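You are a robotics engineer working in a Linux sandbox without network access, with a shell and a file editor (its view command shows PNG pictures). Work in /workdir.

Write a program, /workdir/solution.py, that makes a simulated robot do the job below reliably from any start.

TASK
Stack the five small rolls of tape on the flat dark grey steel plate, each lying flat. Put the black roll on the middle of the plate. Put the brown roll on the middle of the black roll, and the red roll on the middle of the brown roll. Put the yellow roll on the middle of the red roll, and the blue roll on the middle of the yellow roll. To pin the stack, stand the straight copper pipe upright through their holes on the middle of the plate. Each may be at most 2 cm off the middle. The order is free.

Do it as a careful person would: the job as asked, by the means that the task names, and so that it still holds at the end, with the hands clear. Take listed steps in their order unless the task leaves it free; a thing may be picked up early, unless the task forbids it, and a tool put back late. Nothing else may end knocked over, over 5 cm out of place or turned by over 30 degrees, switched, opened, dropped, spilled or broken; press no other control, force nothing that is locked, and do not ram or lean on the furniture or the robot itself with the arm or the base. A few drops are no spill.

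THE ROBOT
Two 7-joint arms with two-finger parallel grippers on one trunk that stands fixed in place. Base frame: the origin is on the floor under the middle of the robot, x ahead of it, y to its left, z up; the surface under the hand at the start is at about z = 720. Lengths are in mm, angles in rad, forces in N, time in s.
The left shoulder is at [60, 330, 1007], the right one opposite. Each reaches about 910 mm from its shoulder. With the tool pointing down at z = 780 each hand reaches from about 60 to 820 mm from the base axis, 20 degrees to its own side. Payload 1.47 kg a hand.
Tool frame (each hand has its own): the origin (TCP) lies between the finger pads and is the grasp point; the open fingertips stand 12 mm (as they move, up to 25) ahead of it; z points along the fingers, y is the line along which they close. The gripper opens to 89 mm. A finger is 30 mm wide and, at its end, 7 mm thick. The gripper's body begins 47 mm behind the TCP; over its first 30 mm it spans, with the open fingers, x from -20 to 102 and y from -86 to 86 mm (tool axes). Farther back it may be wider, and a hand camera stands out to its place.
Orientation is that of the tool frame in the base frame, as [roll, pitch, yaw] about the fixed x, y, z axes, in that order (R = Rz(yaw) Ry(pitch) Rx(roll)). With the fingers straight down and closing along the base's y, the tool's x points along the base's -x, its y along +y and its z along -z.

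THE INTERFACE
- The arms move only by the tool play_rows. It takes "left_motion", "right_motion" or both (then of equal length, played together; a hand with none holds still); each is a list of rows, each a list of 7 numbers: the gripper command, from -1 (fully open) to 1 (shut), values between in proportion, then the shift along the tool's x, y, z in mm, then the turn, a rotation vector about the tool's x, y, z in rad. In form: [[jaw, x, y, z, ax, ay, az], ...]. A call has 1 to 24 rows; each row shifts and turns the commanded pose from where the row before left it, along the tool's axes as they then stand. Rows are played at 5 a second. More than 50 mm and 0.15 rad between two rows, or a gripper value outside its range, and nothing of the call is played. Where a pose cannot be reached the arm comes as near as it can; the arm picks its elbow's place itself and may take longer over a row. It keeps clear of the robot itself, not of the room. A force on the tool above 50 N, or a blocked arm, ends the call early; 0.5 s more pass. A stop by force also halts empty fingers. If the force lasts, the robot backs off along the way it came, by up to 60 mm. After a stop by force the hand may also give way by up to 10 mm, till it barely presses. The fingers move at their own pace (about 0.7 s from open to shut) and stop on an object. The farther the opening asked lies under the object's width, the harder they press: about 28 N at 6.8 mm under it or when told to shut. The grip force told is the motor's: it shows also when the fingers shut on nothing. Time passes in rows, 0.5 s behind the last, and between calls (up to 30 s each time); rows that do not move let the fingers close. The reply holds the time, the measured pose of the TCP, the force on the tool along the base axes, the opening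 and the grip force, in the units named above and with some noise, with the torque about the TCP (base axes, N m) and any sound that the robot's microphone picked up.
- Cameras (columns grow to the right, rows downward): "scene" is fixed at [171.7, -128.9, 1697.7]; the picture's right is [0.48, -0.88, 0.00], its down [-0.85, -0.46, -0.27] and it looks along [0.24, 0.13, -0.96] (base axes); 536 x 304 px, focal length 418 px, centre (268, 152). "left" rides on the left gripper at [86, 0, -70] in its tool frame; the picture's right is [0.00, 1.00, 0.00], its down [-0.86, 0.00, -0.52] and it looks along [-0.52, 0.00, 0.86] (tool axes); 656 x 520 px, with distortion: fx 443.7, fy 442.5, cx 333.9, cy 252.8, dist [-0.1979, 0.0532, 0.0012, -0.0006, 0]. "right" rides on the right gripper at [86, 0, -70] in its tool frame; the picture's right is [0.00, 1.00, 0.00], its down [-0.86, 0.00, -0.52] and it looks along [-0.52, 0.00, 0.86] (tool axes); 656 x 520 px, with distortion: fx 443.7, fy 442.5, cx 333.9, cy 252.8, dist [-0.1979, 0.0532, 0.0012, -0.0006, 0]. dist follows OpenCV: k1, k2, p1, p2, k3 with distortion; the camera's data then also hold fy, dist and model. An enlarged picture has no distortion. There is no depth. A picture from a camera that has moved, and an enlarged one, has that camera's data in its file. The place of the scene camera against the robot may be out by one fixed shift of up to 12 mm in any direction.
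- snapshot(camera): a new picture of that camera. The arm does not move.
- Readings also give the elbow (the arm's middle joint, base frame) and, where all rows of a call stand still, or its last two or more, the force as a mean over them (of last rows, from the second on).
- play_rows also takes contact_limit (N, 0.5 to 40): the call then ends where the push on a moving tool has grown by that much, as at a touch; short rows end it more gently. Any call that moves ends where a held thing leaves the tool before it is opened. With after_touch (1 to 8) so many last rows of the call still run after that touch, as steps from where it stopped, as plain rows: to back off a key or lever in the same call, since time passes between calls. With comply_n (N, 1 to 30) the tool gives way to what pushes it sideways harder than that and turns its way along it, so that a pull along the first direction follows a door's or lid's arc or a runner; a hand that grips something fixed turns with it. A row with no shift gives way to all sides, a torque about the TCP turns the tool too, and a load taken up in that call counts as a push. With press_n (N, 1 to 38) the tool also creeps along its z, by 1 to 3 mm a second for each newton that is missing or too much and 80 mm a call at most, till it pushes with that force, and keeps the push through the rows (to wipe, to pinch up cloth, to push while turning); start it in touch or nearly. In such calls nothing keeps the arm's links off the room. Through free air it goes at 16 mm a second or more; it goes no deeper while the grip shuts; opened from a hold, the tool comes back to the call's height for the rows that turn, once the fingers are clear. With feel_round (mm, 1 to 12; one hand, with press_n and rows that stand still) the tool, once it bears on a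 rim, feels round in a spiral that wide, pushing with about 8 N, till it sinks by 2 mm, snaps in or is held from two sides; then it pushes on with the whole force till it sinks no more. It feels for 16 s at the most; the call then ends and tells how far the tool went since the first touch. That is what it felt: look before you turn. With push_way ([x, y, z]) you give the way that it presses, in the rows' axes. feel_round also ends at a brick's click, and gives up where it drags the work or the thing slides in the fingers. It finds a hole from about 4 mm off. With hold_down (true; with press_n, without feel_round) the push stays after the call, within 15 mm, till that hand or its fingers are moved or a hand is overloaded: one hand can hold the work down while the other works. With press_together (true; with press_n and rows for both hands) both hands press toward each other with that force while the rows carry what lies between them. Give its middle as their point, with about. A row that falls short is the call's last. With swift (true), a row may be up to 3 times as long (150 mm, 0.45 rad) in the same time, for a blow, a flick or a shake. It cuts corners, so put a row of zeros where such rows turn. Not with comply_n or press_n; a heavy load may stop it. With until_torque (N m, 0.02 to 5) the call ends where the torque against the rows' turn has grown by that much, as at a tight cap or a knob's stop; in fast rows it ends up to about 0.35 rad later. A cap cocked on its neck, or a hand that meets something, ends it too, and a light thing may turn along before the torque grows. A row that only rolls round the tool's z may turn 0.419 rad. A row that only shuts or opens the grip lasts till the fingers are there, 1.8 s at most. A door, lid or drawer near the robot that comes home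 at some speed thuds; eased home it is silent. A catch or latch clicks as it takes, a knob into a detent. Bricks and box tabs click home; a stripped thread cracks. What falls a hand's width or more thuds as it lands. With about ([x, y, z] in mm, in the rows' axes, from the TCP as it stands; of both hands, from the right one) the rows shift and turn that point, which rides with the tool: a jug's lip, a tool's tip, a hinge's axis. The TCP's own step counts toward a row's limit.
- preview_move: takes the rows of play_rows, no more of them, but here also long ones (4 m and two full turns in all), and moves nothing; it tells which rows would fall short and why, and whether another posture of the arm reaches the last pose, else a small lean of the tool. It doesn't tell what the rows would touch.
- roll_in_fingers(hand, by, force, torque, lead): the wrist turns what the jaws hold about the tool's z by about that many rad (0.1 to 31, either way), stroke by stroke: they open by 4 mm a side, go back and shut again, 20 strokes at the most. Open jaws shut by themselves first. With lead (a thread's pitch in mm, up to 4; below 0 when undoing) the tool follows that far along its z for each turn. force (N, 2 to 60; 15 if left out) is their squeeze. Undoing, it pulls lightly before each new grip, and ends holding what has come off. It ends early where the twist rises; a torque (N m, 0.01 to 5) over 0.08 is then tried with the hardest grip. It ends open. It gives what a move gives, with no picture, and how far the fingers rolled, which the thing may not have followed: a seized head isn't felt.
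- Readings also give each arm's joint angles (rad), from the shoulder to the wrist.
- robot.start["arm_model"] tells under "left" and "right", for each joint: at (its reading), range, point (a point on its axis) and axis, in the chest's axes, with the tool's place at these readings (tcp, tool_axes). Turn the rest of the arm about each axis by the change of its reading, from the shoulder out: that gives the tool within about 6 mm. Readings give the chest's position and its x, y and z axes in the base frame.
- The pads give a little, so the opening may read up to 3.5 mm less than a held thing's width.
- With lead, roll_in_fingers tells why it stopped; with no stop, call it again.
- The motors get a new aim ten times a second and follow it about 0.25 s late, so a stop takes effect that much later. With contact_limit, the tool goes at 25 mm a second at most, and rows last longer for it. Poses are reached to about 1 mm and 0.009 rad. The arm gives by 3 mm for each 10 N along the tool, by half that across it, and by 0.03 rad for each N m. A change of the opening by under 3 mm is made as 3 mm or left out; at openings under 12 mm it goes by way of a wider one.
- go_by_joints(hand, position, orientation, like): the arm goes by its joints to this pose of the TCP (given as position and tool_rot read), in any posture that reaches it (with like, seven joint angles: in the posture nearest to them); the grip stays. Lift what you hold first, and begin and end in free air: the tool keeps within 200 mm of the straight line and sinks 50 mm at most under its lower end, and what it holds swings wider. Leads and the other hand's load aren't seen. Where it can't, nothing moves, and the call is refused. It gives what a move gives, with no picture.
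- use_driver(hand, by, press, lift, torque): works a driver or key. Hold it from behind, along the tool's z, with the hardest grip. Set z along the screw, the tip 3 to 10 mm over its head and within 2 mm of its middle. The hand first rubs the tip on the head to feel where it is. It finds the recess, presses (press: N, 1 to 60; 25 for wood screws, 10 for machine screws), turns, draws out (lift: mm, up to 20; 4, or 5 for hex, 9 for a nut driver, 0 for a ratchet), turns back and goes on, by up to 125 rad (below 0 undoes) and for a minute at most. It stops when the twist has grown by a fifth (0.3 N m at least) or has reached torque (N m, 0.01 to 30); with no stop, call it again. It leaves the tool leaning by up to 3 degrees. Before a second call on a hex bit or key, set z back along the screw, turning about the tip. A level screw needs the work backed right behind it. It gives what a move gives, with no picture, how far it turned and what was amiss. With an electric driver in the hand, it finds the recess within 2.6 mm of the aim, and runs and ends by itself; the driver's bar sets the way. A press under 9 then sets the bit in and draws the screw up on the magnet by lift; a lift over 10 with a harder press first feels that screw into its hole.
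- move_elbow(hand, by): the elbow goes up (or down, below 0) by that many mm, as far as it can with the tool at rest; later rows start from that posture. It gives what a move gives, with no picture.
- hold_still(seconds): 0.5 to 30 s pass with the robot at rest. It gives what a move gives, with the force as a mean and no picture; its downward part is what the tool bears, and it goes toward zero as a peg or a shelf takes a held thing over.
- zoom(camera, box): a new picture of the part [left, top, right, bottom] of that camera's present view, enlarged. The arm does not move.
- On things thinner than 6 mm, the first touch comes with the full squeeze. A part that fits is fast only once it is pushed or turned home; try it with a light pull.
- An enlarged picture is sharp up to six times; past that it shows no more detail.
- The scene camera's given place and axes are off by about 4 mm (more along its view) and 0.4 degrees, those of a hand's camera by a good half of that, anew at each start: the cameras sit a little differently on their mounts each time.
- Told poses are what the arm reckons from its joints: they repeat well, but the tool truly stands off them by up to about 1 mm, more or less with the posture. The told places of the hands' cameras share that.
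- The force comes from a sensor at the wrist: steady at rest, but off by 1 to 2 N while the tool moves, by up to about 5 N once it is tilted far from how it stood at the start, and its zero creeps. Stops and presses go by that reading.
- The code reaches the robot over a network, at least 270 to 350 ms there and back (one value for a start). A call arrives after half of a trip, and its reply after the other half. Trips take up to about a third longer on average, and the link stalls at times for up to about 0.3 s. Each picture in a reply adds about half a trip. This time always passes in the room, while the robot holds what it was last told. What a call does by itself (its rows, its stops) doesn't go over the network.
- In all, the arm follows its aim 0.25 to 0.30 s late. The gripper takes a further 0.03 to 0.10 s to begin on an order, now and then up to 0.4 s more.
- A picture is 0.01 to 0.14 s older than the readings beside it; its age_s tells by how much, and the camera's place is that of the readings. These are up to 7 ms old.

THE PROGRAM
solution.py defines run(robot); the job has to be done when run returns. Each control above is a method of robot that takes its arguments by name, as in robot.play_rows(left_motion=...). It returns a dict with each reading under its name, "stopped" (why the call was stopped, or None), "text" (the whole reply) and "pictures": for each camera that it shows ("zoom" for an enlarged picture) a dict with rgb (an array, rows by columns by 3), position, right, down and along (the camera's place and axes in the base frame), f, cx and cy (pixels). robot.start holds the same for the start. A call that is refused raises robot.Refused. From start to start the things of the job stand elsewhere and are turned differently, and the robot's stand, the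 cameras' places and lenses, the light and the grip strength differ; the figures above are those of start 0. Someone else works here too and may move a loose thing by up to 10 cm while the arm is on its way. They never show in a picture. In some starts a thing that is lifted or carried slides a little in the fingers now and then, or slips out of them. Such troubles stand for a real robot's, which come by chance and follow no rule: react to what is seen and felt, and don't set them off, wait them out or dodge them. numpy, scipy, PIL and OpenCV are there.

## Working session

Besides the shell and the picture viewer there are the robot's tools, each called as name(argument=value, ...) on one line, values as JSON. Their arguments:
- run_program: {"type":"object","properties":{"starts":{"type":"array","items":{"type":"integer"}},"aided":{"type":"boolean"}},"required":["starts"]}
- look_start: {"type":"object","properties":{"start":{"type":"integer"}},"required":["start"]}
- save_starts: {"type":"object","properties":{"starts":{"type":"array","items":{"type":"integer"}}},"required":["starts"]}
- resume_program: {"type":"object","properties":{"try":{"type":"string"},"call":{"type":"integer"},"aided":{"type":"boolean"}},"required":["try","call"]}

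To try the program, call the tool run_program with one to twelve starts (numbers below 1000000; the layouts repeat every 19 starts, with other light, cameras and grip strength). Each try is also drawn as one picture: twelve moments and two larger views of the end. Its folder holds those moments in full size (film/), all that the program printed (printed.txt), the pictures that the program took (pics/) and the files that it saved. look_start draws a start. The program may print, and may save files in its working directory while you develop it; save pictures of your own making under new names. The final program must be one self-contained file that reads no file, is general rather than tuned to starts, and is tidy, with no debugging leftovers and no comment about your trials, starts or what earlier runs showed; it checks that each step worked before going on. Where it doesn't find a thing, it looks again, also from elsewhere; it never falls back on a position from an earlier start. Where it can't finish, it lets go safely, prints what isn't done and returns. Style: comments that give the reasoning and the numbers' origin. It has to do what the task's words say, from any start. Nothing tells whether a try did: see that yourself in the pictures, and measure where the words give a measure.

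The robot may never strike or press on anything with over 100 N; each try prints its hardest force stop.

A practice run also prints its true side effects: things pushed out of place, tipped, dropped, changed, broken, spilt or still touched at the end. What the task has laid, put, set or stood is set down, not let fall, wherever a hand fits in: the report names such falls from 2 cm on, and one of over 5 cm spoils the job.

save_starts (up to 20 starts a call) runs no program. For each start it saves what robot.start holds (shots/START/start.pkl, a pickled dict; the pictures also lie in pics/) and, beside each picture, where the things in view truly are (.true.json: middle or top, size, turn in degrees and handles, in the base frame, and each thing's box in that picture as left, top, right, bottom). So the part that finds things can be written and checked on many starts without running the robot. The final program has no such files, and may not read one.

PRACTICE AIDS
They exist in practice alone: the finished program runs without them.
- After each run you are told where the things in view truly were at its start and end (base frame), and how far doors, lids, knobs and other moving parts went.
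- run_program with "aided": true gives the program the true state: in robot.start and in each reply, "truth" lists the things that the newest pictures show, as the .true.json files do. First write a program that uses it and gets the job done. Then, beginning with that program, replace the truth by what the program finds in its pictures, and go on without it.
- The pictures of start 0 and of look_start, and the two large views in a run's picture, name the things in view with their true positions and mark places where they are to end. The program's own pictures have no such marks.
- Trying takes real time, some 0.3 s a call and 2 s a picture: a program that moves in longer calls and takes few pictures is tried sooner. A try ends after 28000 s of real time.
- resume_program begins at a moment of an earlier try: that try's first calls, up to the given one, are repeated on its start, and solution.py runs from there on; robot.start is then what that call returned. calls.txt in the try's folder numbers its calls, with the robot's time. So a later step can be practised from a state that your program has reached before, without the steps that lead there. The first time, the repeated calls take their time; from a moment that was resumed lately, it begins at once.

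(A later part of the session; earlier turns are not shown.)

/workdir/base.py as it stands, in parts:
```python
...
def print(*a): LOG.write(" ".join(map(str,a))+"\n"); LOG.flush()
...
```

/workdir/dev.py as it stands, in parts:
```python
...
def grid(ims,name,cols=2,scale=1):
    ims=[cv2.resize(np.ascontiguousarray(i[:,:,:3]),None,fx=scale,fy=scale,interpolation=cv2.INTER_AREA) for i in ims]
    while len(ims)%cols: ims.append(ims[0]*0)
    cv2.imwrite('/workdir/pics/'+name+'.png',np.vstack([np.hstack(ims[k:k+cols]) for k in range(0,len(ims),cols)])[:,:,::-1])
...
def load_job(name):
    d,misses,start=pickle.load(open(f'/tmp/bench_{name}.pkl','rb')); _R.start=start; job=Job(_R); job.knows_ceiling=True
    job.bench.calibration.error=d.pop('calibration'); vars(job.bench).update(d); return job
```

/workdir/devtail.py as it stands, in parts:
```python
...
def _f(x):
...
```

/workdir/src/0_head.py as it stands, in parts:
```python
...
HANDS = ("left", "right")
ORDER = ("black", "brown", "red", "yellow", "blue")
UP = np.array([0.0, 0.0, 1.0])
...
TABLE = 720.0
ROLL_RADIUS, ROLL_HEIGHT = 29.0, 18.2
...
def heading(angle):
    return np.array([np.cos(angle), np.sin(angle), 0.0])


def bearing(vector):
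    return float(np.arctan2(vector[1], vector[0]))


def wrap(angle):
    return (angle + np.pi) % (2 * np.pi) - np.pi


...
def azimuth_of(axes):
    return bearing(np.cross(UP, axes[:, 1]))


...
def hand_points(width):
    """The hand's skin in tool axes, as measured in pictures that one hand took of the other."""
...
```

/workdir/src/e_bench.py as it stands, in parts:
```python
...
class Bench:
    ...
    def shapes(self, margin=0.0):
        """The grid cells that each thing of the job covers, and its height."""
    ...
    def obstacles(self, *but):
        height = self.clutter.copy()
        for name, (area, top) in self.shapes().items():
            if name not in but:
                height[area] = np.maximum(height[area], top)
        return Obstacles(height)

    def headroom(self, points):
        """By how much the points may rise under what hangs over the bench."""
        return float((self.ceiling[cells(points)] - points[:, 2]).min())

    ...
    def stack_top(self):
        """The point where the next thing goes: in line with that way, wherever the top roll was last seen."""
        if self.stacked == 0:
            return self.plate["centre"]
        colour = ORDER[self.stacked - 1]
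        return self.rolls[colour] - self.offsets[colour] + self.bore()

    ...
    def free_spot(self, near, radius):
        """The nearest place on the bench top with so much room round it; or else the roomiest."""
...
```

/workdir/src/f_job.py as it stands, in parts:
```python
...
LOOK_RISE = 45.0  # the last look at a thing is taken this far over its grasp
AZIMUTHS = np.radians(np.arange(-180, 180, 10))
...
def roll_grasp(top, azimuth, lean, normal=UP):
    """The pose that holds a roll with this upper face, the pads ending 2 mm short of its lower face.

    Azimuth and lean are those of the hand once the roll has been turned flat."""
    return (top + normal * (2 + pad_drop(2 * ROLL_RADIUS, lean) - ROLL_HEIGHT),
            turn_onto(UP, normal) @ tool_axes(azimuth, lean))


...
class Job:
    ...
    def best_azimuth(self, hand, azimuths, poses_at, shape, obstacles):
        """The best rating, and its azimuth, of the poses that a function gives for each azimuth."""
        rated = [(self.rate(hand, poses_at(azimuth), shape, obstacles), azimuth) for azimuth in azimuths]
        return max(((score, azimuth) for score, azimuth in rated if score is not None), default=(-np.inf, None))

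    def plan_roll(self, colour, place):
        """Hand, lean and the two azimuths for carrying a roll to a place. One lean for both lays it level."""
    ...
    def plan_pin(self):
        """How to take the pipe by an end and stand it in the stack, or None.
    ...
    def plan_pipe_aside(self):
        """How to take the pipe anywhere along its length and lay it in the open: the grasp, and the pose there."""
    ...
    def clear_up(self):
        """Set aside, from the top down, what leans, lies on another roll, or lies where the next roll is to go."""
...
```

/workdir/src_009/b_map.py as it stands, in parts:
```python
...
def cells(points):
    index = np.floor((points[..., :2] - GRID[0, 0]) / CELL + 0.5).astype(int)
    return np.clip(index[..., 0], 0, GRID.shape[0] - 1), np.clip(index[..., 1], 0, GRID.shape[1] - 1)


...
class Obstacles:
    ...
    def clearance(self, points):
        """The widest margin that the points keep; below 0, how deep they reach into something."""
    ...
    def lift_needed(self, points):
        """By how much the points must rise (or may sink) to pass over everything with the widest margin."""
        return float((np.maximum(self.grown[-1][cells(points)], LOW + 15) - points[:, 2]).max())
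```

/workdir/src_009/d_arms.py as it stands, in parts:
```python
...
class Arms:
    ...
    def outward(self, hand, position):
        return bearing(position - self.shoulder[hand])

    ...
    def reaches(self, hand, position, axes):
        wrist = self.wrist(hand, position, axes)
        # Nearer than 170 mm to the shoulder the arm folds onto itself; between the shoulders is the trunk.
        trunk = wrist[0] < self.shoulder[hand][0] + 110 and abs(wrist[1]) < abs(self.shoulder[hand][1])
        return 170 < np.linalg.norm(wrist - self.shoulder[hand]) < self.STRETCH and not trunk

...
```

```bash
cd /workdir; cat dev.py devtail.py mess1.py t_ease.py t_plan.py edit.py
```

```text
import glob,pickle,json,time,sys
exec(''.join(open(f).read()+'\n\n' for f in sorted(glob.glob('/workdir/src/*.py'))))
def survey(s):
    L=pickle.load(open(f'/workdir/runs/003_start{s}/log.pkl','rb')); V={'left':[],'right':[]}
    for n,t,r in L:
        if n=='snapshot':
            (h,p),=r['pictures'].items(); v=View(p,h); v.mask_fingers(89); V[h].append(v)
    return V
def truth(s):
    return json.load(open(f'/workdir/shots/{s%19}/pics/000_scene.true.json'))['things']
def showmap(H):
    h=H[50:240,40:330][::-1,::-1]
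    im=cv2.applyColorMap(np.clip((h-700)/270*255,0,255).astype('u1'),cv2.COLORMAP_TURBO); im[h==0]=128
    return cv2.resize(im,None,fx=2.2,fy=2.2,interpolation=cv2.INTER_NEAREST)
def runlog(name):
    "start, calls (1-based: calls[n] is call n)"
    start,data=pickle.load(open(f'/workdir/runs/{name}/log.pkl','rb')); return start,[None]+data
def picture(calls,n):
    (h,p),=calls[n][2]['pictures'].items(); return p,h
def reading(calls,n):
    while 'left_position' not in calls[n][2]: n-=1
    return calls[n][2]
def grid(ims,name,cols=2,scale=1):
    ims=[cv2.resize(np.ascontiguousarray(i[:,:,:3]),None,fx=scale,fy=scale,interpolation=cv2.INTER_AREA) for i in ims]
    while len(ims)%cols: ims.append(ims[0]*0)
    cv2.imwrite('/workdir/pics/'+name+'.png',np.vstack([np.hstack(ims[k:k+cols]) for k in range(0,len(ims),cols)])[:,:,::-1])
class _R: Refused=Exception
def load_job(name):
    d,misses,start=pickle.load(open(f'/tmp/bench_{name}.pkl','rb')); _R.start=start; job=Job(_R); job.knows_ceiling=True
    job.bench.calibration.error=d.pop('calibration'); vars(job.bench).update(d); return job


# ---- development wrapper
import pickle as _pk, time as _time, traceback as _tb
_LOG = open("dbg.txt", "w"); _DATA = []
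def _f(x):
    if isinstance(x, np.ndarray):
        if x.shape == (3, 3): return "az%.0f/lean%.0f" % (np.degrees(azimuth_of(x)), np.degrees(np.arcsin(np.clip(x[2, 0], -1, 1))))
        return str(np.round(x, 2 if np.abs(x).max() < 3 else 1).tolist()) if x.size < 9 else "arr"
    if isinstance(x, (float, np.floating)): return "%.2f" % x
    if isinstance(x, (tuple, list)): return "(" + ", ".join(map(_f, x)) + ")"
    if isinstance(x, dict): return "{" + ", ".join(k + ":" + _f(v) for k, v in x.items() if k not in ("view", "skin", "home", "rays")) + "}"
    if isinstance(x, (View, Obstacles)): return "."
    return str(x)
def _log(*a): _LOG.write(" ".join(map(_f, a)) + "\n"); _LOG.flush()
class _Proxy:
    def __init__(s, r): s._r = r; s.start = r.start; s.Refused = r.Refused; s.n = 0; s.npic = 0; s.truth = r.start.get("truth"); s.t = 0
    def __getattr__(s, name):
        def call(**k):
            r = getattr(s._r, name)(**k); s.n += 1
            if r.get("truth"): s.truth = r["truth"]
            s.t = r.get("t", s.t)
            if name == "snapshot":
                s.npic += 1
                if r["pictures"][k["camera"]]["position"][2] < 1125: _log("   pic", s.npic, "call", s.n, k["camera"])
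            if r.get("stopped"): _log("   STOP call", s.n, str(r["stopped"])[:75])
            for l in r.get("text", "").split("\n"):
                if "out of reach" in l or "leant" in l or "heard" in l: _log("   NOTE call", s.n, l[:200])
            _DATA.append((name, k, r)); return r
        return call
_STATE = dict(surveys=0)
def _wrap(cls, name, after=None):
    fn = getattr(cls, name)
    def w(self, *a, **k):
        if name == "survey": _STATE["surveys"] += 1
        if name == "straighten" and np.abs(self.joints(a[0]) - self.HOME).max() <= 0.15: return
        try: r = fn(self, *a, **k)
        except Setback as e: _log(" !", name, a, "->", e); raise
        _log("%5.0f" % _STATE["robot"].t, name, a, "->", r, *(after(self, *a) if after else ())); return r
    setattr(cls, name, w)
def _truth(kind):
    return [(t["centre"], t.get("tilt")) for t in _STATE["robot"].truth or [] if kind in t["name"]]
def _near(kind, p):
    T = _truth(kind)
    if not T: return ""
    c, tilt = min(T, key=lambda t: np.linalg.norm(np.array(t[0]) - p)); return "TRUE", np.array(c), tilt
def _heldring(s, v):
    at, ax = s.arms.pose(s.held["hand"]); m, n = s.held["ring"]
    return "mid", m, "tilt", np.degrees(angle_between(ax @ n, UP)), "world", at + ax @ m - 9 * UP, _near("insul", at + ax @ m), "w", s.arms.width(s.held["hand"])
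_wrap(Job, "survey", lambda s, n: (s.bench.rolls, s.bench.plate, s.bench.pipe, s.bench.stacked, s.bench.leaning, "front", GRID[..., 0][s.bench.ceiling < 1180].min(initial=9999), {h: s.bench.calibration.error[h] * [1, 1, 1, 57, 57, 57, 100, 1] for h in HANDS}))
_wrap(Job, "travel", lambda s, h, *a: ("j", np.array(s.arms.reading[h + "_joint angles"]), "elbow", round(s.arms.reading[h + "_elbow"][2])))
_wrap(Job, "sight_roll", lambda s, v, c: _near("insul", s.bench.rolls[c]))
_wrap(Job, "measure_held_roll", _heldring)
_wrap(Job, "measure_held_pipe", lambda s, v, *a: (s.held["pipe"], _near("joint", s.arms.pose(s.held["hand"])[0])))
for _n in ("plan_roll", "plan_pin", "plan_pipe_aside", "set_aside", "lay_down", "take_pipe", "lower", "take", "set_roll_down", "let_go"): _wrap(Job, _n)
_wrap(Arms, "straighten", lambda s, h, *a: ("j", np.array(s.reading[h + "_joint angles"]), np.array(s.reading[h + "_elbow"])))
_run = run
def run(robot):
    p = _STATE["robot"] = _Proxy(robot)
    try: _run(p)
    except Exception: _log(_tb.format_exc()); print(_tb.format_exc()[-600:])
    finally: _log("end", p.t, "calls", p.n, "pics", p.npic); _pk.dump((robot.start, _DATA), open("log.pkl", "wb"))

# ---- test fixture: make awkward states on purpose, then survey
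def _drop_roll(job, colour, top):
    hand, az, lean = job.pick_roll(colour, top - ROLL_HEIGHT * UP)
    position, axes = roll_grasp(top + 3 * UP, az, lean)
    job.travel(hand, position + 30 * UP, axes); job.arms.shift(hand, -30 * UP, 10.0); job.release()
    job.bench.rolls[colour] = top + 10 * UP; job.bench.moves[colour] += 1
def _mess(job):
    b, arms = job.bench, job.arms
    rng = np.random.default_rng(int(b.plate["centre"][0]))
    sides = [(heading(b.plate["turn"] + k * np.pi / 2), PLATE_SIZE[k % 2] / 2) for k in range(4)]
    sides.sort(key=lambda s: s[0][0])
    def attempt(f):
        try: f()
        except Setback as e: _log(" !! mess", e); job.let_go()
    out, half = sides[0]
    attempt(lambda: _drop_roll(job, "black", b.plate["centre"] + out * (half + rng.uniform(3, 22)) + np.cross(UP, out) * rng.uniform(-35, 35) + ROLL_HEIGHT * UP))
    def on_roll():
        ob = b.obstacles("brown", "yellow"); y = b.rolls["yellow"]
        way = max((heading(a) for a in np.arange(12) * np.pi / 6), key=lambda w: ob.clearance(rod_points(y + w * 45 - 15 * UP, y + w * 45 + UP, 45)) + rng.uniform())
        _drop_roll(job, "brown", y + way * rng.uniform(33, 50) + ROLL_HEIGHT * UP)
    attempt(on_roll)
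    def on_edge():
        job.park_both(); top = b.rolls["blue"]; hand = "right"; az = arms.outward(hand, top)
        arms.opening[hand] = ROLL_OPENING
        position, axes = roll_grasp(top, az, np.radians(40))
        job.travel(hand, position + LOOK_RISE * UP, axes)
        if job.take(hand, "blue roll", 58.0, position, axes, rod_points(top, top - ROLL_HEIGHT * UP, ROLL_RADIUS)):
            mid = axes.T @ (top - 9.1 * UP - position); del b.rolls["blue"]
            spot = b.free_spot(top + 90 * heading(0)); new = tool_axes(az + rng.uniform(-2.2, 2.2), np.radians(-50))
            best = max((tool_axes(az + a, np.radians(-50)) for a in rng.permutation(np.arange(-2.4, 2.5, 0.4))),
                       key=lambda ax: (job.rate(hand, [(spot + 31 * UP - ax @ mid, ax)], hand_points(75), b.obstacles()) or -99) + rng.uniform(0, 8))
            job.travel(hand, spot + 60 * UP - best @ mid, best); job.lower(hand, 34.0, 2.0); job.release()
            b.rolls["blue"] = spot + 60 * UP
    attempt(on_edge)
    def pipe_on_plate():
        hand, turned, _ = job.pick_pipe(); mid, way = job.held["pipe"]; axes0 = job.held["home"][1]
        ob = b.obstacles("plate"); best = None
        for a in rng.permutation(np.arange(-1.6, 1.7, 0.2)):
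            axes = Rot.from_rotvec(a * UP).as_matrix() @ axes0
            for d in rng.permutation([20.0, 50, 80, 95]):
                centre = b.plate["centre"] + (PIPE_RADIUS + 3) * UP - axes @ way * d + np.cross(UP, axes @ way) * rng.uniform(-30, 30)
                r = job.rate(hand, [(centre - axes @ mid, axes)], job.shape(hand), ob)
                if r is not None and (best is None or r > best[0] + 4): best = r, centre - axes @ mid, axes
        job.travel(hand, best[1] + 30 * UP, best[2]); job.lower(hand, 34.0, 2.0); job.release()
    attempt(pipe_on_plate)
def _run(robot):
    job = Job(robot); job.arms.draw_in(); job.survey(0); _mess(job); job.park_both(); _log("MESS DONE call", robot.n)
    for n in (1, 2): job.survey(n)
    job.park_both()
exec(open('t_plan.py').read().split("if __name__")[0])
def ease(self,hand,path):
    joints=self.HOME; low,high=np.transpose(self.model[hand]["range"]); room=9; sig=9; jump=0
    for goal, goal_axes in path:
        j0=joints
        for _ in range(2):
            position, axes, points, hinges = self.kinematics(hand, joints)
            error = np.append((goal - position) / 1000, Rot.from_matrix(goal_axes @ axes.T).as_rotvec())
            jacobian = np.vstack([np.cross(hinges, position - points).T / 1000, hinges.T])
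            joints = joints + jacobian.T @ np.linalg.solve(jacobian @ jacobian.T + 1e-5 * np.eye(6), error)
        r=np.minimum(joints-low,high-joints); r[3]=9; room=min(room,r.min()); sig=min(sig,np.linalg.svd(jacobian,compute_uv=False)[-1]); jump=max(jump,np.abs(joints-j0).max())
    return room,sig,jump
ft=Arms.foretell; LAST=[]
def foretell(self,hand,path):
    LAST.append(ease(self,hand,path)); return ft(self,hand,path)
Arms.foretell=foretell
bp=best_plan
def best_plan(plans,cost):
    r=bp(plans,cost)
    if r: cost(*r)
    return r
for s in map(int,sys.argv[1:]):
    job,b=setup(s); out=[]
    for c in ORDER:
        job.n=[]
        try:
            h,lean,a,a2=job.plan_roll(c,b.stack_top())
            out.append('%s%s %.1f/%.3f/%.2f%s'%(h[0],np.degrees([lean,a,a2]).round().astype(int).tolist(),*LAST[-1],'' if job.n==[1,1] else ' T%d'%(len(job.n)-1)))
        except Setback as e: out.append('FAIL')
        b.rolls[c]=b.stack_top()+18.2*UP; b.offsets[c]=np.zeros(3); b.stacked+=1
    job.n=[]; LAST.clear()
    try: p=_f(job.plan_pin())
    except Setback as e: p='FAIL'
    print(s,' | '.join(out),'\n    ',p,''.join(map(str,job.n)),np.round(LAST[-1:],3).tolist(),flush=True)
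exec(open('dev.py').read())
exec(open('devtail.py').read().split("def _log")[0].replace('open("dbg.txt", "w")','None'))
class R: Refused=Exception
BEN={(343,70):'008_start14',(393,70):'008_start3',(443,20):'008_start10',(443,70):'008_start16'}
def setup(s):
    T=truth(s); pipe=next(t for t in T if t['name']=='copper joint'); plate=next(t for t in T if 'plate' in t['name'])
    rolls=[t['centre'] for t in T if t['name']=='insulating tape']
    clutter,ceiling,_,_,_,start=pickle.load(open(f"bench_{BEN[tuple(int(v) for v in pipe['centre'][:2])]}.pkl",'rb'))
    R.start=start; job=Job(R); b=job.bench; b.clutter=clutter.copy(); b.ceiling=ceiling
    b.plate=dict(centre=np.array(plate['centre'][:2]+[732.]),turn=np.radians(plate.get('turn',0)))
    b.pipe=dict(centre=np.array(pipe['centre']),axis=heading(0))
    b.rolls={c:np.array(r[:2]+[738.2]) for c,r in zip(ORDER,rolls)}
    for area,height in b.shapes(8.0).values(): b.clutter[area&(b.clutter<height+25)]=0
    w=job.effort; job.n=[]
    def wk(*a): r=w(*a); job.n.append(int(np.isfinite(r))); return r
    job.effort=wk
    return job,b
if __name__=='__main__':
  for s in map(int,sys.argv[1:]):
    job,b=setup(s); out=[]; t0=time.time()
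    for c in ORDER:
        if c in b.rolls:
            job.n=[]
            try:
                h,lean,a,a2=job.plan_roll(c,b.stack_top()); ob=b.obstacles(c)
                out.append('%s %s r%d%s'%(h[0],np.degrees([lean,a,a2]).round().astype(int).tolist(),ob.clearance(job.arms.skin(h,*roll_grasp(b.rolls[c],a,lean),hand_points(75))),'' if job.n==[1] else ' TRIES%d'%len(job.n)))
            except Setback as e: out.append('FAIL')
        b.rolls[c]=b.stack_top()+18.2*UP; b.offsets[c]=np.zeros(3); b.stacked+=1
    t1=time.time(); job.n=[]
    try: p=_f(job.plan_pin())
    except Setback as e: p='FAIL'
    print(s,' | '.join(out),'\n    ',p,''.join(map(str,job.n)),round(t1-t0),round(time.time()-t1),flush=True)
def edit(p,*pairs):
    s=open(p).read()
    for a,b in pairs:
        if isinstance(a,tuple):
            i=s.index(a[0]); j=s.index(a[1],i) if a[1] else len(s); s=s[:i]+b+s[j:]
        else:
            assert s.count(a)==1,(p,a,s.count(a)); s=s.replace(a,b)
    open(p,'w').write(s)
```

```bash
cd /workdir; (timeout 560 python3 t_plan.py 0 1 2 3 4 5 6 7 8 9 > /tmp/p1.txt 2>&1 &) ; timeout 560 python3 t_plan.py 10 11 12 13 14 15 16 17 18 > /tmp/p2.txt 2>&1; sleep 15; cut -c1-260 /tmp/p1.txt /tmp/p2.txt; ls /tmp/bench_*
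```

```text
0 r [0, 10, 20] r22 | r [20, 50, 20] r22 | r [10, 0, 20] r22 TRIES3 | l [10, -50, -40] r22 TRIES2 | l [20, -60, -40] r22 TRIES2 
     ((left, ([378.0, 70.0, 841.1], az-180/lean15), [-1.0, -0.0, -0.0], -0.26, 53.46), az-98/lean75, ([437.1, -67.5, 1019.8], az-8/lean69)) 11 4 2
1 r [10, 0, 30] r22 TRIES2 | r [20, 40, 30] r22 | r [20, 10, 30] r22 | r [20, 40, 30] r22 | r [10, 20, 30] r22 TRIES2 
     ((right, ([428.0, 70.0, 841.1], az-180/lean15), [-1.0, -0.0, -0.0], -0.38, 55.77), az88/lean68, ([476.7, -1.1, 995.7], az-2/lean77)) 11 4 2
2 r [10, 10, -20] r22 TRIES3 | l [20, -20, -30] r22 | l [20, -40, -30] r22 | r [20, 60, 30] r22 TRIES2 | r [20, 20, 30] r22 
     ((right, ([428.0, 70.0, 841.1], az-180/lean15), [-1.0, -0.0, -0.0], -0.38, 55.77), az86/lean68, ([483.2, -26.2, 995.7], az-4/lean77)) 11 4 2
3 r [10, 0, -10] r15 TRIES2 | l [20, -20, -30] r22 | r [10, 20, 20] r22 TRIES2 | l [20, -20, -30] r22 | r [20, 20, 20] r22 
     ((right, ([428.0, 70.0, 841.1], az-180/lean15), [-1.0, -0.0, -0.0], -0.38, 55.77), az67/lean68, ([504.5, -15.2, 995.7], az-23/lean77)) 011 4 2
4 r [10, 0, 0] r22 TRIES2 | l [20, 0, -40] r22 | r [20, 0, 20] r10 TRIES5 | r [20, 40, 20] r22 | r [10, 20, 20] r22 TRIES2 
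     ((right, ([428.0, 70.0, 841.1], az-180/lean15), [-1.0, -0.0, -0.0], -0.38, 55.77), az67/lean68, ([483.6, -16.4, 995.7], az-23/lean77)) 00011 4 2
5 r [10, 30, 30] r22 TRIES3 | l [20, 70, -30] r22 | r [20, 0, 30] r22 | r [20, 50, 30] r22 TRIES2 | r [10, 20, 30] r22 TRIES2 
     ((right, ([428.0, 70.0, 841.1], az-180/lean15), [-1.0, -0.0, -0.0], -0.38, 55.77), az90/lean68, ([463.7, 5.7, 995.7], az-0/lean77)) 11 5 2
6 r [20, 20, 30] r22 | l [20, -10, -30] r22 | r [20, -70, 30] r10 | l [20, -20, -30] r22 | r [10, 30, 30] r22 TRIES2 
     ((right, ([428.0, 70.0, 841.1], az-180/lean15), [-1.0, -0.0, -0.0], -0.38, 55.77), az102/lean68, ([452.4, -81.3, 995.7], az12/lean77)) 11 4 2
7 r [0, 10, 30] r22 | r [20, 40, 30] r22 | l [30, -50, -30] r22 | r [20, 90, 30] r22 | r [10, 30, 30] r22 TRIES2 
     ((right, ([378.0, 70.0, 841.1], az-180/lean15), [-1.0, -0.0, -0.0], -0.38, 55.77), az89/lean68, ([428.7, -25.6, 995.7], az-1/lean77)) 11 4 2
8 r [0, 10, 40] r22 TRIES2 | l [20, -10, -30] r15 | r [10, 10, 40] r22 | r [20, 50, 40] r15 | r [10, 20, 40] r22 TRIES2 
     ((right, ([378.0, 70.0, 841.1], az-180/lean15), [-1.0, -0.0, -0.0], -0.38, 55.77), az97/lean68, ([418.8, 37.9, 1030.3], az-173/lean-23)) 11 5 2
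9 r [10, 0, -10] r22 | l [20, -20, -30] r22 | r [0, -110, -10] r15 | l [20, 90, -30] r22 | r [10, 10, 20] r22 TRIES2 
     ((right, ([428.0, 70.0, 841.1], az-180/lean15), [-1.0, -0.0, -0.0], -0.38, 55.77), az69/lean68, ([489.6, 2.7, 995.7], az-21/lean77)) 011 4 2
10 r [10, -10, 20] r22 TRIES2 | l [10, 10, -30] r15 | r [20, -30, 20] r22 | r [20, 50, 20] r22 | r [10, 10, 20] r22 TRIES2 
     ((right, ([478.0, 20.0, 841.1], az-180/lean15), [-1.0, -0.0, -0.0], -0.38, 55.77), az82/lean68, ([513.4, -47.3, 995.7], az-8/lean77)) 0011 3 2
11 r [10, 10, 30] r22 | l [20, -40, -30] r22 | r [20, 10, 30] r15 | r [20, 50, 30] r22 TRIES2 | r [20, 30, 30] r22 
     ((right, ([428.0, 70.0, 841.1], az-180/lean15), [-1.0, -0.0, -0.0], -0.38, 55.77), az88/lean68, ([486.8, -2.1, 995.7], az-2/lean77)) 11 4 2
12 r [0, 20, 30] r22 TRIES4 | r [20, 70, 30] r22 | r [10, 20, 30] r22 TRIES2 | l [20, -10, -30] r15 | l [20, -60, -30] r22 
     ((right, ([378.0, 70.0, 841.1], az-180/lean15), [-1.0, -0.0, -0.0], -0.38, 55.77), az92/lean68, ([421.7, -0.3, 995.7], az2/lean77)) 11 5 2
13 r [10, 0, 10] r22 | l [20, 70, -30] r22 | l [20, -50, -30] r15 TRIES2 | r [20, 40, 20] r22 TRIES2 | r [10, 10, 20] r22 TRIES2 
     ((right, ([428.0, 70.0, 841.1], az-180/lean15), [-1.0, -0.0, -0.0], -0.38, 55.77), az69/lean68, ([475.2, -8.8, 995.7], az-21/lean77)) 000011 4 2
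14 l [20, -70, -40] r22 | l [20, 10, -40] r22 | r [20, 20, 30] r22 | r [20, 70, 30] r22 | l [20, -60, -40] r22 
     ((right, ([378.0, 70.0, 841.1], az-180/lean15), [-1.0, -0.0, -0.0], -0.38, 55.77), az89/lean68, ([417.6, -41.4, 1019.8], az-1/lean69)) 11 4 2
15 r [10, 50, 20] r22 TRIES2 | r [20, 30, 20] r22 | r [20, 20, 20] r22 | l [20, 70, -30] r22 | r [10, 10, 20] r22 TRIES2 
     ((right, ([478.0, 70.0, 841.1], az-180/lean15), [-1.0, -0.0, -0.0], -0.38, 55.77), az67/lean68, ([526.3, -4.7, 995.7], az-23/lean77)) 0011 4 2
16 r [10, 10, 20] r22 TRIES3 | l [20, -40, -30] r22 | r [20, 20, 20] r22 | l [20, -20, -30] r22 | r [20, 0, 20] r22 
     ((right, ([478.0, 70.0, 841.1], az-180/lean15), [-1.0, -0.0, -0.0], -0.38, 55.77), az84/lean68, ([520.6, -23.6, 995.7], az-6/lean77)) 11 4 2
17 r [10, 0, 20] r22 TRIES3 | l [20, -10, -30] r22 | r [20, -10, 20] r22 | r [20, 50, 20] r22 | r [20, 40, 20] r22 
     ((right, ([478.0, 70.0, 841.1], az-180/lean15), [-1.0, -0.0, -0.0], -0.38, 55.77), az85/lean68, ([515.5, -22.6, 995.7], az-5/lean77)) 11 3 2
18 l [20, -60, -30] r22 | r [20, 60, 30] r22 | r [20, 20, 30] r22 | r [20, 50, 30] r22 TRIES2 | r [10, 30, 30] r22 TRIES2 
     ((right, ([428.0, 70.0, 841.1], az-180/lean15), [-1.0, -0.0, -0.0], -0.38, 55.77), az87/lean68, ([485.0, -15.4, 995.7], az-3/lean77)) 11 4 2
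/tmp/bench_009_start4_0.pkl
/tmp/bench_009_start4_1.pkl
/tmp/bench_009_start4_2.pkl
/tmp/bench_009_start4_3.pkl
/tmp/bench_009_start4_4.pkl
/tmp/bench_009_start4_5.pkl
/tmp/bench_010_11_0.pkl
/tmp/bench_010_11_1.pkl
/tmp/bench_010_11_2.pkl
/tmp/bench_010_1_0.pkl
/tmp/bench_010_1_1.pkl
/tmp/bench_010_1_2.pkl
/tmp/bench_010_2_0.pkl
/tmp/bench_010_2_1.pkl
/tmp/bench_010_2_2.pkl
/tmp/bench_010_5_0.pkl
/tmp/bench_010_5_1.pkl
/tmp/bench_010_5_2.pkl
/tmp/bench_010_6_0.pkl
/tmp/bench_010_6_1.pkl
/tmp/bench_010_6_2.pkl
/tmp/bench_010_7_0.pkl
/tmp/bench_010_7_1.pkl
/tmp/bench_010_7_2.pkl
```

```bash
cd /workdir; cat > t_mess.py <<'EOF'
exec(open('dev.py').read())
exec(open('devtail.py').read().split("def _log")[0].replace('open("dbg.txt", "w")','None'))
for name in sys.argv[1:]:
    job=load_job(name); b=job.bench
    if not np.isfinite(b.front): b.front=min(t[0] for t in b.rolls.values())
    print(name,'rolls',_f(b.rolls),'lean',_f(b.leaning),'pipe',_f(b.pipe),'plate',_f(b.plate['centre']),'st',b.stacked,'front',_f(b.front))
    def set_aside(c):
        t=time.time(); spot=b.free_spot(b.rolls[c],ROLL_RADIUS+35)
        try: p=job.plan_roll(c,spot); p=(p[0],np.degrees(p[1:]).round())
        except Setback as e: p=e
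        print('   aside',c,_f(spot),_f(p),round(time.time()-t)); b.rolls[c]=spot+ROLL_HEIGHT*UP; b.leaning.pop(c,None)
    def set_pipe_aside():
        t=time.time()
        try:
            g,(pos,ax)=job.plan_pipe_aside(); print('   pipe aside',_f(g),_f(pos),_f(ax),round(time.time()-t))
            b.pipe=dict(centre=b.free_spot(b.pipe['centre'],85)+11*UP,axis=heading(azimuth_of(ax)))
        except Setback as e: print('   pipe',e)
    job.set_aside=set_aside; job.set_pipe_aside=set_pipe_aside
    job.clear_up()
    for c in ORDER[b.stacked:]:
        if c in b.rolls:
            try: job.plan_roll(c,b.stack_top())
            except Setback as e: print('   ',e)
        b.rolls[c]=b.stack_top()+18.2*UP; b.offsets[c]=np.zeros(3); b.stacked+=1
    if b.pipe:
        p=job.plan_pin(); print('   pin',_f(p)[:150])
        if not p: set_pipe_aside(); print('   pin',_f(job.plan_pin())[:150])
EOF
(timeout 560 python3 t_mess.py 010_1_1 010_2_1 010_5_1 009_start4_2 > /tmp/p1.txt 2>&1 &) ; timeout 560 python3 t_mess.py 010_6_1 010_7_1 010_11_1 010_11_2 > /tmp/p2.txt 2>&1; sleep 20; cut -c1-420 /tmp/p1.txt /tmp/p2.txt
```

```text
010_1_1 rolls {black:[586.0, -35.9, 746.0], red:[586.9, -193.9, 738.2], yellow:[528.9, 92.3, 738.2], brown:[546.9, 131.6, 748.8]} lean {black:[-0.32, -0.04, 0.95], brown:[0.18, 0.41, 0.89]} pipe {centre:[647.0, 11.3, 743.0], axis:[-0.82, 0.57, 0.0]} plate [656.9, -5.7, 732.0] st 0 front 402.93
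   pipe aside (left, ([618.2, 31.3, 853.1], az-35/lean15), [0.82, -0.57, -0.0], 0.35, 0) [672.0, 156.0, 750.1] az-20/lean20 6
   aside brown [692.0, 228.0, 720.0] no hand can get at the brown roll 1
   aside black [516.0, -132.0, 720.0] (right, [10.0, 7.0, 90.0]) 1
   pin ((left, ([639.2, 168.0, 841.1], az-20/lean15), [0.94, -0.34, 0.0], 0.38, -55.77), az91/lean-68, ([475.6, -7.7, 995.7], az1/lean77))
010_2_1 rolls {red:[595.9, -173.9, 738.2], yellow:[435.4, 160.4, 738.2], blue:[506.9, -142.2, 738.2], black:[570.4, -47.6, 744.7], brown:[479.9, 158.9, 748.6]} lean {black:[-0.26, 0.02, 0.97], brown:[0.44, -0.02, 0.9]} pipe {centre:[630.4, -32.4, 743.0], axis:[-0.35, 0.94, 0.0]} plate [664.3, -39.6, 732.0] st 0 front 402.76
   pipe aside (left, ([618.2, 0.3, 853.1], az-70/lean15), [0.35, -0.94, -0.0], 0.35, 25) [695.5, 99.4, 750.1] az-20/lean20 6
   aside brown [528.0, 80.0, 720.0] (left, [38.0, -2.0, -70.0]) 1
   aside black [524.0, -232.0, 720.0] (right, [-10.0, 355.0, -20.0]) 1
   pin ((left, ([639.2, 120.0, 841.1], az-20/lean15), [0.94, -0.34, 0.0], 0.38, -55.77), az89/lean-68, ([483.0, -35.0, 995.7], az-1/lean77))
010_5_1 rolls {red:[517.4, -217.3, 738.2], yellow:[541.0, 151.5, 738.2], black:[574.7, 62.9, 744.8], brown:[505.0, 172.8, 749.0], blue:[548.4, -124.4, 748.6]} lean {black:[-0.25, 0.14, 0.96], brown:[-0.41, 0.24, 0.88], blue:[0.43, 0.9, 0.11]} pipe {centre:[636.9, -13.1, 743.0], axis:[0.22, 0.98, 0.0]} plate [644.2, 5.3, 732.0] st 0 front 427.35
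   pipe aside (left, ([644.6, 21.0, 853.1], az-103/lean15), [-0.22, -0.98, -0.0], 0.35, 0) [708.0, 136.0, 750.1] az-20/lean20 6
   aside brown [476.0, 84.0, 720.0] no hand can get at the brown roll 1
   aside blue [640.0, -136.0, 720.0] no hand can get at the blue roll 1
   aside black [660.0, 228.0, 720.0] (left, [20.0, 330.0, 100.0]) 1
   pin ((left, ([675.2, 148.0, 841.1], az-20/lean15), [0.94, -0.34, 0.0], 0.38, -55.77), az91/lean-68, ([462.9, 2.3, 995.7], az1/lean77))
009_start4_2 rolls {blue:[652.2, -86.1, 823.0], black:[652.1, -86.2, 750.2], brown:[651.8, -86.1, 768.4], red:[651.5, -85.8, 786.6], yellow:[652.6, -85.9, 804.8]} lean {} pipe {centre:[555.4, 55.9, 731.0], axis:[1.0, 0.02, 0.0]} plate [651.8, -85.8, 732.0] st 5 front 651.46
   pin None
   pipe aside (left, ([520.5, 55.1, 841.1], az1/lean15), [1.0, 0.02, 0.0], 0.35, 0) [720.0, 88.0, 750.1] az-20/lean20 6
   pin ((right, ([685.6, 81.9, 841.1], az10/lean15), [0.94, -0.34, 0.0], 0.61, -59.13), az-98/lean-55, ([473.2, -62.3, 995.7], az-8/lean77))
010_6_1 rolls {red:[591.7, -249.0, 738.2], yellow:[563.0, 106.4, 738.2], black:[551.4, -9.0, 744.8], brown:[583.9, 143.3, 749.2], blue:[532.3, -151.5, 747.2]} lean {black:[-0.28, -0.0, 0.96], brown:[0.23, 0.4, 0.89], blue:[0.39, 0.92, -0.04]} pipe {centre:[635.3, 4.5, 743.0], axis:[0.02, 1.0, 0.0]} plate [630.0, -45.6, 732.0] st 0 front 412.07
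   pipe aside (left, ([636.1, 39.4, 853.1], az-91/lean15), [-0.02, -1.0, -0.0], 0.35, 0) [712.0, 140.0, 750.1] az-20/lean20 6
   aside brown [476.0, 144.0, 720.0] (left, [20.0, 60.0, -20.0]) 1
   aside blue [480.0, -248.0, 720.0] no hand can get at the blue roll 1
   aside black [660.0, 232.0, 720.0] (left, [10.0, 1.0, 120.0]) 1
   pin ((left, ([679.2, 152.0, 841.1], az-20/lean15), [0.94, -0.34, 0.0], 0.38, -55.77), az87/lean-68, ([449.0, -34.9, 995.7], az-3/lean77))
010_7_1 rolls {red:[551.4, -246.1, 738.2], yellow:[486.2, 180.9, 738.2], black:[540.9, -1.4, 746.4], brown:[511.4, 136.4, 747.4], blue:[518.6, -163.5, 747.5]} lean {black:[-0.3, 0.1, 0.95], brown:[0.15, -0.33, 0.93], blue:[0.97, -0.25, 0.02]} pipe {centre:[614.0, -50.7, 743.0], axis:[0.36, 0.93, 0.0]} plate [610.6, -29.8, 732.0] st 0 front 340.14
   pipe aside (right, ([601.4, -83.3, 853.1], az69/lean15), [0.36, 0.93, 0.0], 0.35, -50) [617.0, 98.9, 750.1] az20/lean20 6
   aside blue [412.0, -164.0, 720.0] no hand can get at the blue roll 1
   aside brown [596.0, 176.0, 720.0] (right, [20.0, 115.0, 70.0]) 1
   aside black [528.0, 96.0, 720.0] (left, [10.0, 342.0, -60.0]) 1
   pin ((left, ([652.0, 148.8, 841.1], az-70/lean15), [-0.94, -0.34, -0.0], -0.38, 55.77), az-93/lean68, ([429.6, -19.7, 995.7], az-3/lean77))
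010_11_1 rolls {red:[509.9, -234.3, 738.2], yellow:[484.7, 137.2, 738.2], blue:[693.6, -171.4, 738.2], black:[590.7, -2.8, 745.9], brown:[508.8, 179.9, 747.4]} lean {black:[-0.29, 0.05, 0.95], brown:[0.22, 0.33, 0.92]} pipe {centre:[639.5, 31.1, 743.0], axis:[-0.55, 0.83, 0.0]} plate [668.2, -10.2, 732.0] st 0 front 390.74
   pipe aside (left, ([620.2, 60.3, 853.1], az-57/lean15), [0.55, -0.83, -0.0], 0.70, -50) [629.0, 130.9, 750.3] az20/lean40 6
   aside brown [656.0, 220.0, 720.0] no hand can get at the brown roll 1
   aside black [556.0, -116.0, 720.0] (right, [10.0, 350.0, 80.0]) 1
   pin ((left, ([664.0, 180.8, 841.1], az-70/lean15), [-0.94, -0.34, -0.0], -0.38, 55.77), az-89/lean68, ([486.9, -12.7, 995.7], az1/lean77))
010_11_2 rolls {red:[509.8, -233.9, 738.2], yellow:[484.9, 138.1, 738.2], blue:[693.4, -171.1, 738.2], black:[590.9, -2.2, 745.3], brown:[508.9, 180.3, 747.7]} lean {black:[-0.29, 0.06, 0.95], brown:[0.21, 0.34, 0.92]} pipe {centre:[639.2, 31.3, 743.0], axis:[-0.56, 0.83, 0.0]} plate [668.2, -10.2, 732.0] st 0 front 390.74
   pipe aside (left, ([619.8, 60.3, 853.1], az-56/lean15), [0.56, -0.83, -0.0], 0.70, 50) [751.3, 115.0, 750.3] az-30/lean40 6
   aside brown [664.0, 244.0, 720.0] (left, [30.0, 58.0, 100.0]) 1
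   aside black [608.0, -136.0, 720.0] (left, [20.0, 348.0, -40.0]) 1
   pin ((left, ([677.7, 157.5, 841.1], az-30/lean15), [0.87, -0.5, 0.0], 0.38, -55.77), az-149/lean-68, ([689.7, -190.3, 995.7], az97/lean77))
```

```bash
cd /workdir; cat > t_why.py <<'EOF'
exec(open('dev.py').read())
exec(open('devtail.py').read().split("def _log")[0].replace('open("dbg.txt", "w")','None'))
def why(self,hand,position,axes,shape,obstacles):
    arms=self.arms
    twist = abs(wrap(azimuth_of(axes) - arms.outward(hand, position)))
    if not arms.reaches(hand, position, axes): return 'R'
    if twist > np.radians(152): return 'T'
    skin = arms.skin(hand, position, axes, shape); room = obstacles.clearance(skin); lift = max(obstacles.lift_needed(skin), LOOK_RISE)
    if room<-8: return 'O%d'%room
    if skin[:,2].min()<TABLE: return 'Z'
    if self.bench.headroom(skin)<lift: return 'H'
    if not arms.reaches(hand, position + lift * UP, axes): return 'r'
    return 'ok%d'%room
for name,c in [a.split(':') for a in sys.argv[1:]]:
    job=load_job(name); b=job.bench; shape=hand_points(75); ob=b.obstacles(c); n=b.leaning[c]; top=b.rolls[c]
    spot=b.free_spot(top,64); print(name,c,_f(top),_f(n),_f(spot))
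    for hand in HANDS:
        for k in (0,1):
            print('  ',hand,k,[(d,why(job,hand,*roll_grasp(top,bearing(n)+k*np.pi,np.radians(d),n),shape,ob)) for d in (-54,-46,-36,-25,-10,0,10,20,30,38,46,54,62)])
        print('   put',[(d,round(job.best_azimuth(hand,AZIMUTHS,lambda a:[roll_grasp(spot+18.2*UP,a,np.radians(d))],shape,ob)[0],0)) for d in (-54,-46,-36,-25,-10,0,10,20,30,38,46,54,62)])
EOF
python3 t_why.py 010_1_1:brown 010_5_1:brown 010_11_1:brown 010_5_1:blue 010_6_1:blue 010_7_1:blue | sed "s/[(),']//g; s/np.float64//g"
```

```text
010_1_1 brown [546.9 131.6 748.8] [0.18 0.41 0.89] [628.0 176.0 720.0]
   left 0 [-54 O-154 -46 O-142 -36 O-119 -25 O-98 -10 O-70 0 O-52 10 O-29 20 O-8 30 O-9 38 O-11 46 O-13 54 O-12 62 O-12]
   left 1 [-54 O-12 -46 O-13 -36 O-11 -25 O-9 -10 O-9 0 O-12 10 O-22 20 O-43 30 O-62 38 O-72 46 O-87 54 O-100 62 O-123]
   put [-54 -inf -46 -inf -36 7.0 -25 17.0 -10 19.0 0 18.0 10 16.0 20 16.0 30 16.0 38 16.0 46 15.0 54 -2.0 62 -6.0]
   right 0 [-54 R -46 R -36 R -25 R -10 R 0 R 10 R 20 O-8 30 O-9 38 O-11 46 O-13 54 O-12 62 O-12]
   right 1 [-54 T -46 T -36 T -25 T -10 R 0 R 10 R 20 R 30 R 38 R 46 R 54 R 62 R]
   put [-54 -inf -46 -inf -36 -7.0 -25 5.0 -10 -inf 0 -inf 10 -inf 20 16.0 30 18.0 38 18.0 46 17.0 54 -0.0 62 -7.0]
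010_5_1 brown [505.0 172.8 749.0] [-0.41 0.24 0.88] [476.0 84.0 720.0]
   left 0 [-54 T -46 T -36 T -25 T -10 T 0 T 10 T 20 T 30 T 38 T 46 T 54 T 62 T]
   left 1 [-54 O-22 -46 O-23 -36 O-20 -25 O-20 -10 O-11 0 O-13 10 O-12 20 O-10 30 O-22 38 O-37 46 O-47 54 O-62 62 O-75]
   put [-54 -inf -46 8.0 -36 14.0 -25 16.0 -10 17.0 0 17.0 10 17.0 20 17.0 30 17.0 38 17.0 46 17.0 54 16.0 62 12.0]
   right 0 [-54 O-115 -46 O-97 -36 O-76 -25 O-53 -10 O-25 0 O-13 10 O-11 20 ok-7 30 O-19 38 O-22 46 O-23 54 O-22 62 R]
   right 1 [-54 O-22 -46 O-23 -36 O-20 -25 O-20 -10 O-11 0 O-13 10 O-12 20 O-10 30 O-22 38 O-37 46 O-47 54 O-62 62 R]
   put [-54 -inf -46 9.0 -36 13.0 -25 16.0 -10 19.0 0 19.0 10 19.0 20 19.0 30 17.0 38 13.0 46 14.0 54 10.0 62 10.0]
010_11_1 brown [508.8 179.9 747.4] [0.22 0.33 0.92] [624.0 180.0 720.0]
   left 0 [-54 O-144 -46 O-133 -36 O-115 -25 O-91 -10 O-63 0 O-43 10 O-16 20 O-14 30 O-12 38 O-14 46 O-10 54 O-11 62 O-14]
   left 1 [-54 O-11 -46 O-10 -36 O-13 -25 O-11 -10 O-13 0 O-16 10 O-26 20 O-40 30 O-59 38 O-73 46 O-84 54 O-98 62 O-114]
   put [-54 -inf -46 8.0 -36 8.0 -25 17.0 -10 19.0 0 16.0 10 9.0 20 15.0 30 14.0 38 11.0 46 10.0 54 1.0 62 -8.0]
   right 0 [-54 R -46 R -36 R -25 R -10 R 0 R 10 R 20 O-14 30 O-12 38 O-14 46 O-10 54 O-11 62 O-14]
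   right 1 [-54 T -46 T -36 T -25 T -10 R 0 R 10 R 20 R 30 R 38 R 46 R 54 R 62 R]
   put [-54 -inf -46 -inf -36 -inf -25 0.0 -10 -inf 0 -inf 10 -inf 20 9.0 30 13.0 38 12.0 46 12.0 54 3.0 62 -6.0]
010_5_1 blue [548.4 -124.4 748.6] [0.43 0.9 0.11] [632.0 -164.0 720.0]
   left 0 [-54 R -46 R -36 R -25 R -10 O-110 0 O-84 10 O-65 20 O-44 30 O-24 38 O-8 46 O-10 54 O-11 62 O-13]
   left 1 [-54 O-11 -46 O-10 -36 ok-7 -25 O-12 -10 O-37 0 O-52 10 O-69 20 R 30 R 38 R 46 R 54 R 62 R]
   put [-54 -inf -46 2.0 -36 2.0 -25 13.0 -10 -inf 0 -inf 10 -inf 20 18.0 30 19.0 38 19.0 46 18.0 54 12.0 62 -1.0]
   right 0 [-54 R -46 R -36 R -25 R -10 R 0 R 10 R 20 R 30 R 38 O-8 46 O-10 54 O-11 62 O-13]
   right 1 [-54 O-11 -46 O-10 -36 ok-7 -25 R -10 R 0 R 10 R 20 R 30 R 38 R 46 R 54 R 62 R]
   put [-54 -inf -46 4.0 -36 14.0 -25 16.0 -10 17.0 0 18.0 10 19.0 20 19.0 30 19.0 38 19.0 46 18.0 54 10.0 62 -1.0]
010_6_1 blue [532.3 -151.5 747.2] [0.39 0.92 -0.04] [480.0 -248.0 720.0]
   left 0 [-54 R -46 R -36 R -25 R -10 O-112 0 O-100 10 O-84 20 O-86 30 O-65 38 O-49 46 O-33 54 O-17 62 O-14]
   left 1 [-54 O-12 -46 O-11 -36 O-13 -25 O-26 -10 O-49 0 O-67 10 O-107 20 R 30 R 38 R 46 R 54 R 62 R]
   put [-54 -inf -46 15.0 -36 15.0 -25 15.0 -10 13.0 0 -inf 10 17.0 20 19.0 30 19.0 38 19.0 46 19.0 54 18.0 62 18.0]
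   right 0 [-54 R -46 R -36 R -25 R -10 R 0 R 10 R 20 R 30 R 38 O-49 46 O-33 54 O-17 62 O-14]
   right 1 [-54 O-12 -46 O-11 -36 O-13 -25 R -10 R 0 R 10 R 20 R 30 R 38 R 46 R 54 R 62 R]
   put [-54 -inf -46 18.0 -36 18.0 -25 18.0 -10 19.0 0 19.0 10 19.0 20 19.0 30 19.0 38 19.0 46 19.0 54 19.0 62 19.0]
010_7_1 blue [518.6 -163.5 747.5] [0.97 -0.25 0.02] [412.0 -164.0 720.0]
   left 0 [-54 R -46 R -36 R -25 R -10 R 0 R 10 R 20 R 30 R 38 R 46 R 54 R 62 R]
   left 1 [-54 R -46 R -36 R -25 R -10 R 0 R 10 R 20 R 30 R 38 R 46 R 54 R 62 R]
   put [-54 -inf -46 16.0 -36 16.0 -25 17.0 -10 19.0 0 19.0 10 19.0 20 19.0 30 19.0 38 19.0 46 17.0 54 16.0 62 16.0]
   right 0 [-54 R -46 R -36 R -25 R -10 R 0 R 10 R 20 R 30 R 38 O-83 46 O-56 54 O-40 62 O-23]
   right 1 [-54 O-21 -46 O-26 -36 O-65 -25 R -10 R 0 R 10 R 20 R 30 R 38 R 46 R 54 R 62 R]
   put [-54 -inf -46 14.0 -36 18.0 -25 19.0 -10 19.0 0 19.0 10 19.0 20 19.0 30 19.0 38 19.0 46 19.0 54 19.0 62 19.0]
```

```bash
cd /workdir; cat > t_res.py <<'EOF'
exec(open('dev.py').read())
ims=[]
for name,c in [a.split(':') for a in sys.argv[1:]]:
    job=load_job(name); b=job.bench; top=b.rolls[c]
    i,j=cells(top); sl=(slice(i-30,i+30),slice(j-30,j+30))
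    h=b.clutter[sl][::-1,::-1]
    im=cv2.applyColorMap(np.clip((h-720)/100*255,0,255).astype('u1'),cv2.COLORMAP_TURBO); im[h==0]=128
    for n,(area,_) in b.shapes().items(): im[area[sl][::-1,::-1]]=(255,255,255) if n==c else (200,200,200)
    ims.append(cv2.resize(im,None,fx=6,fy=6,interpolation=cv2.INTER_NEAREST)[:,:,::-1])
grid(ims,'res',3)
EOF
python3 t_res.py 010_1_1:brown 010_5_1:brown 010_11_1:brown 010_5_1:blue 010_6_1:blue 010_7_1:blue
```

```text
(no output)
```

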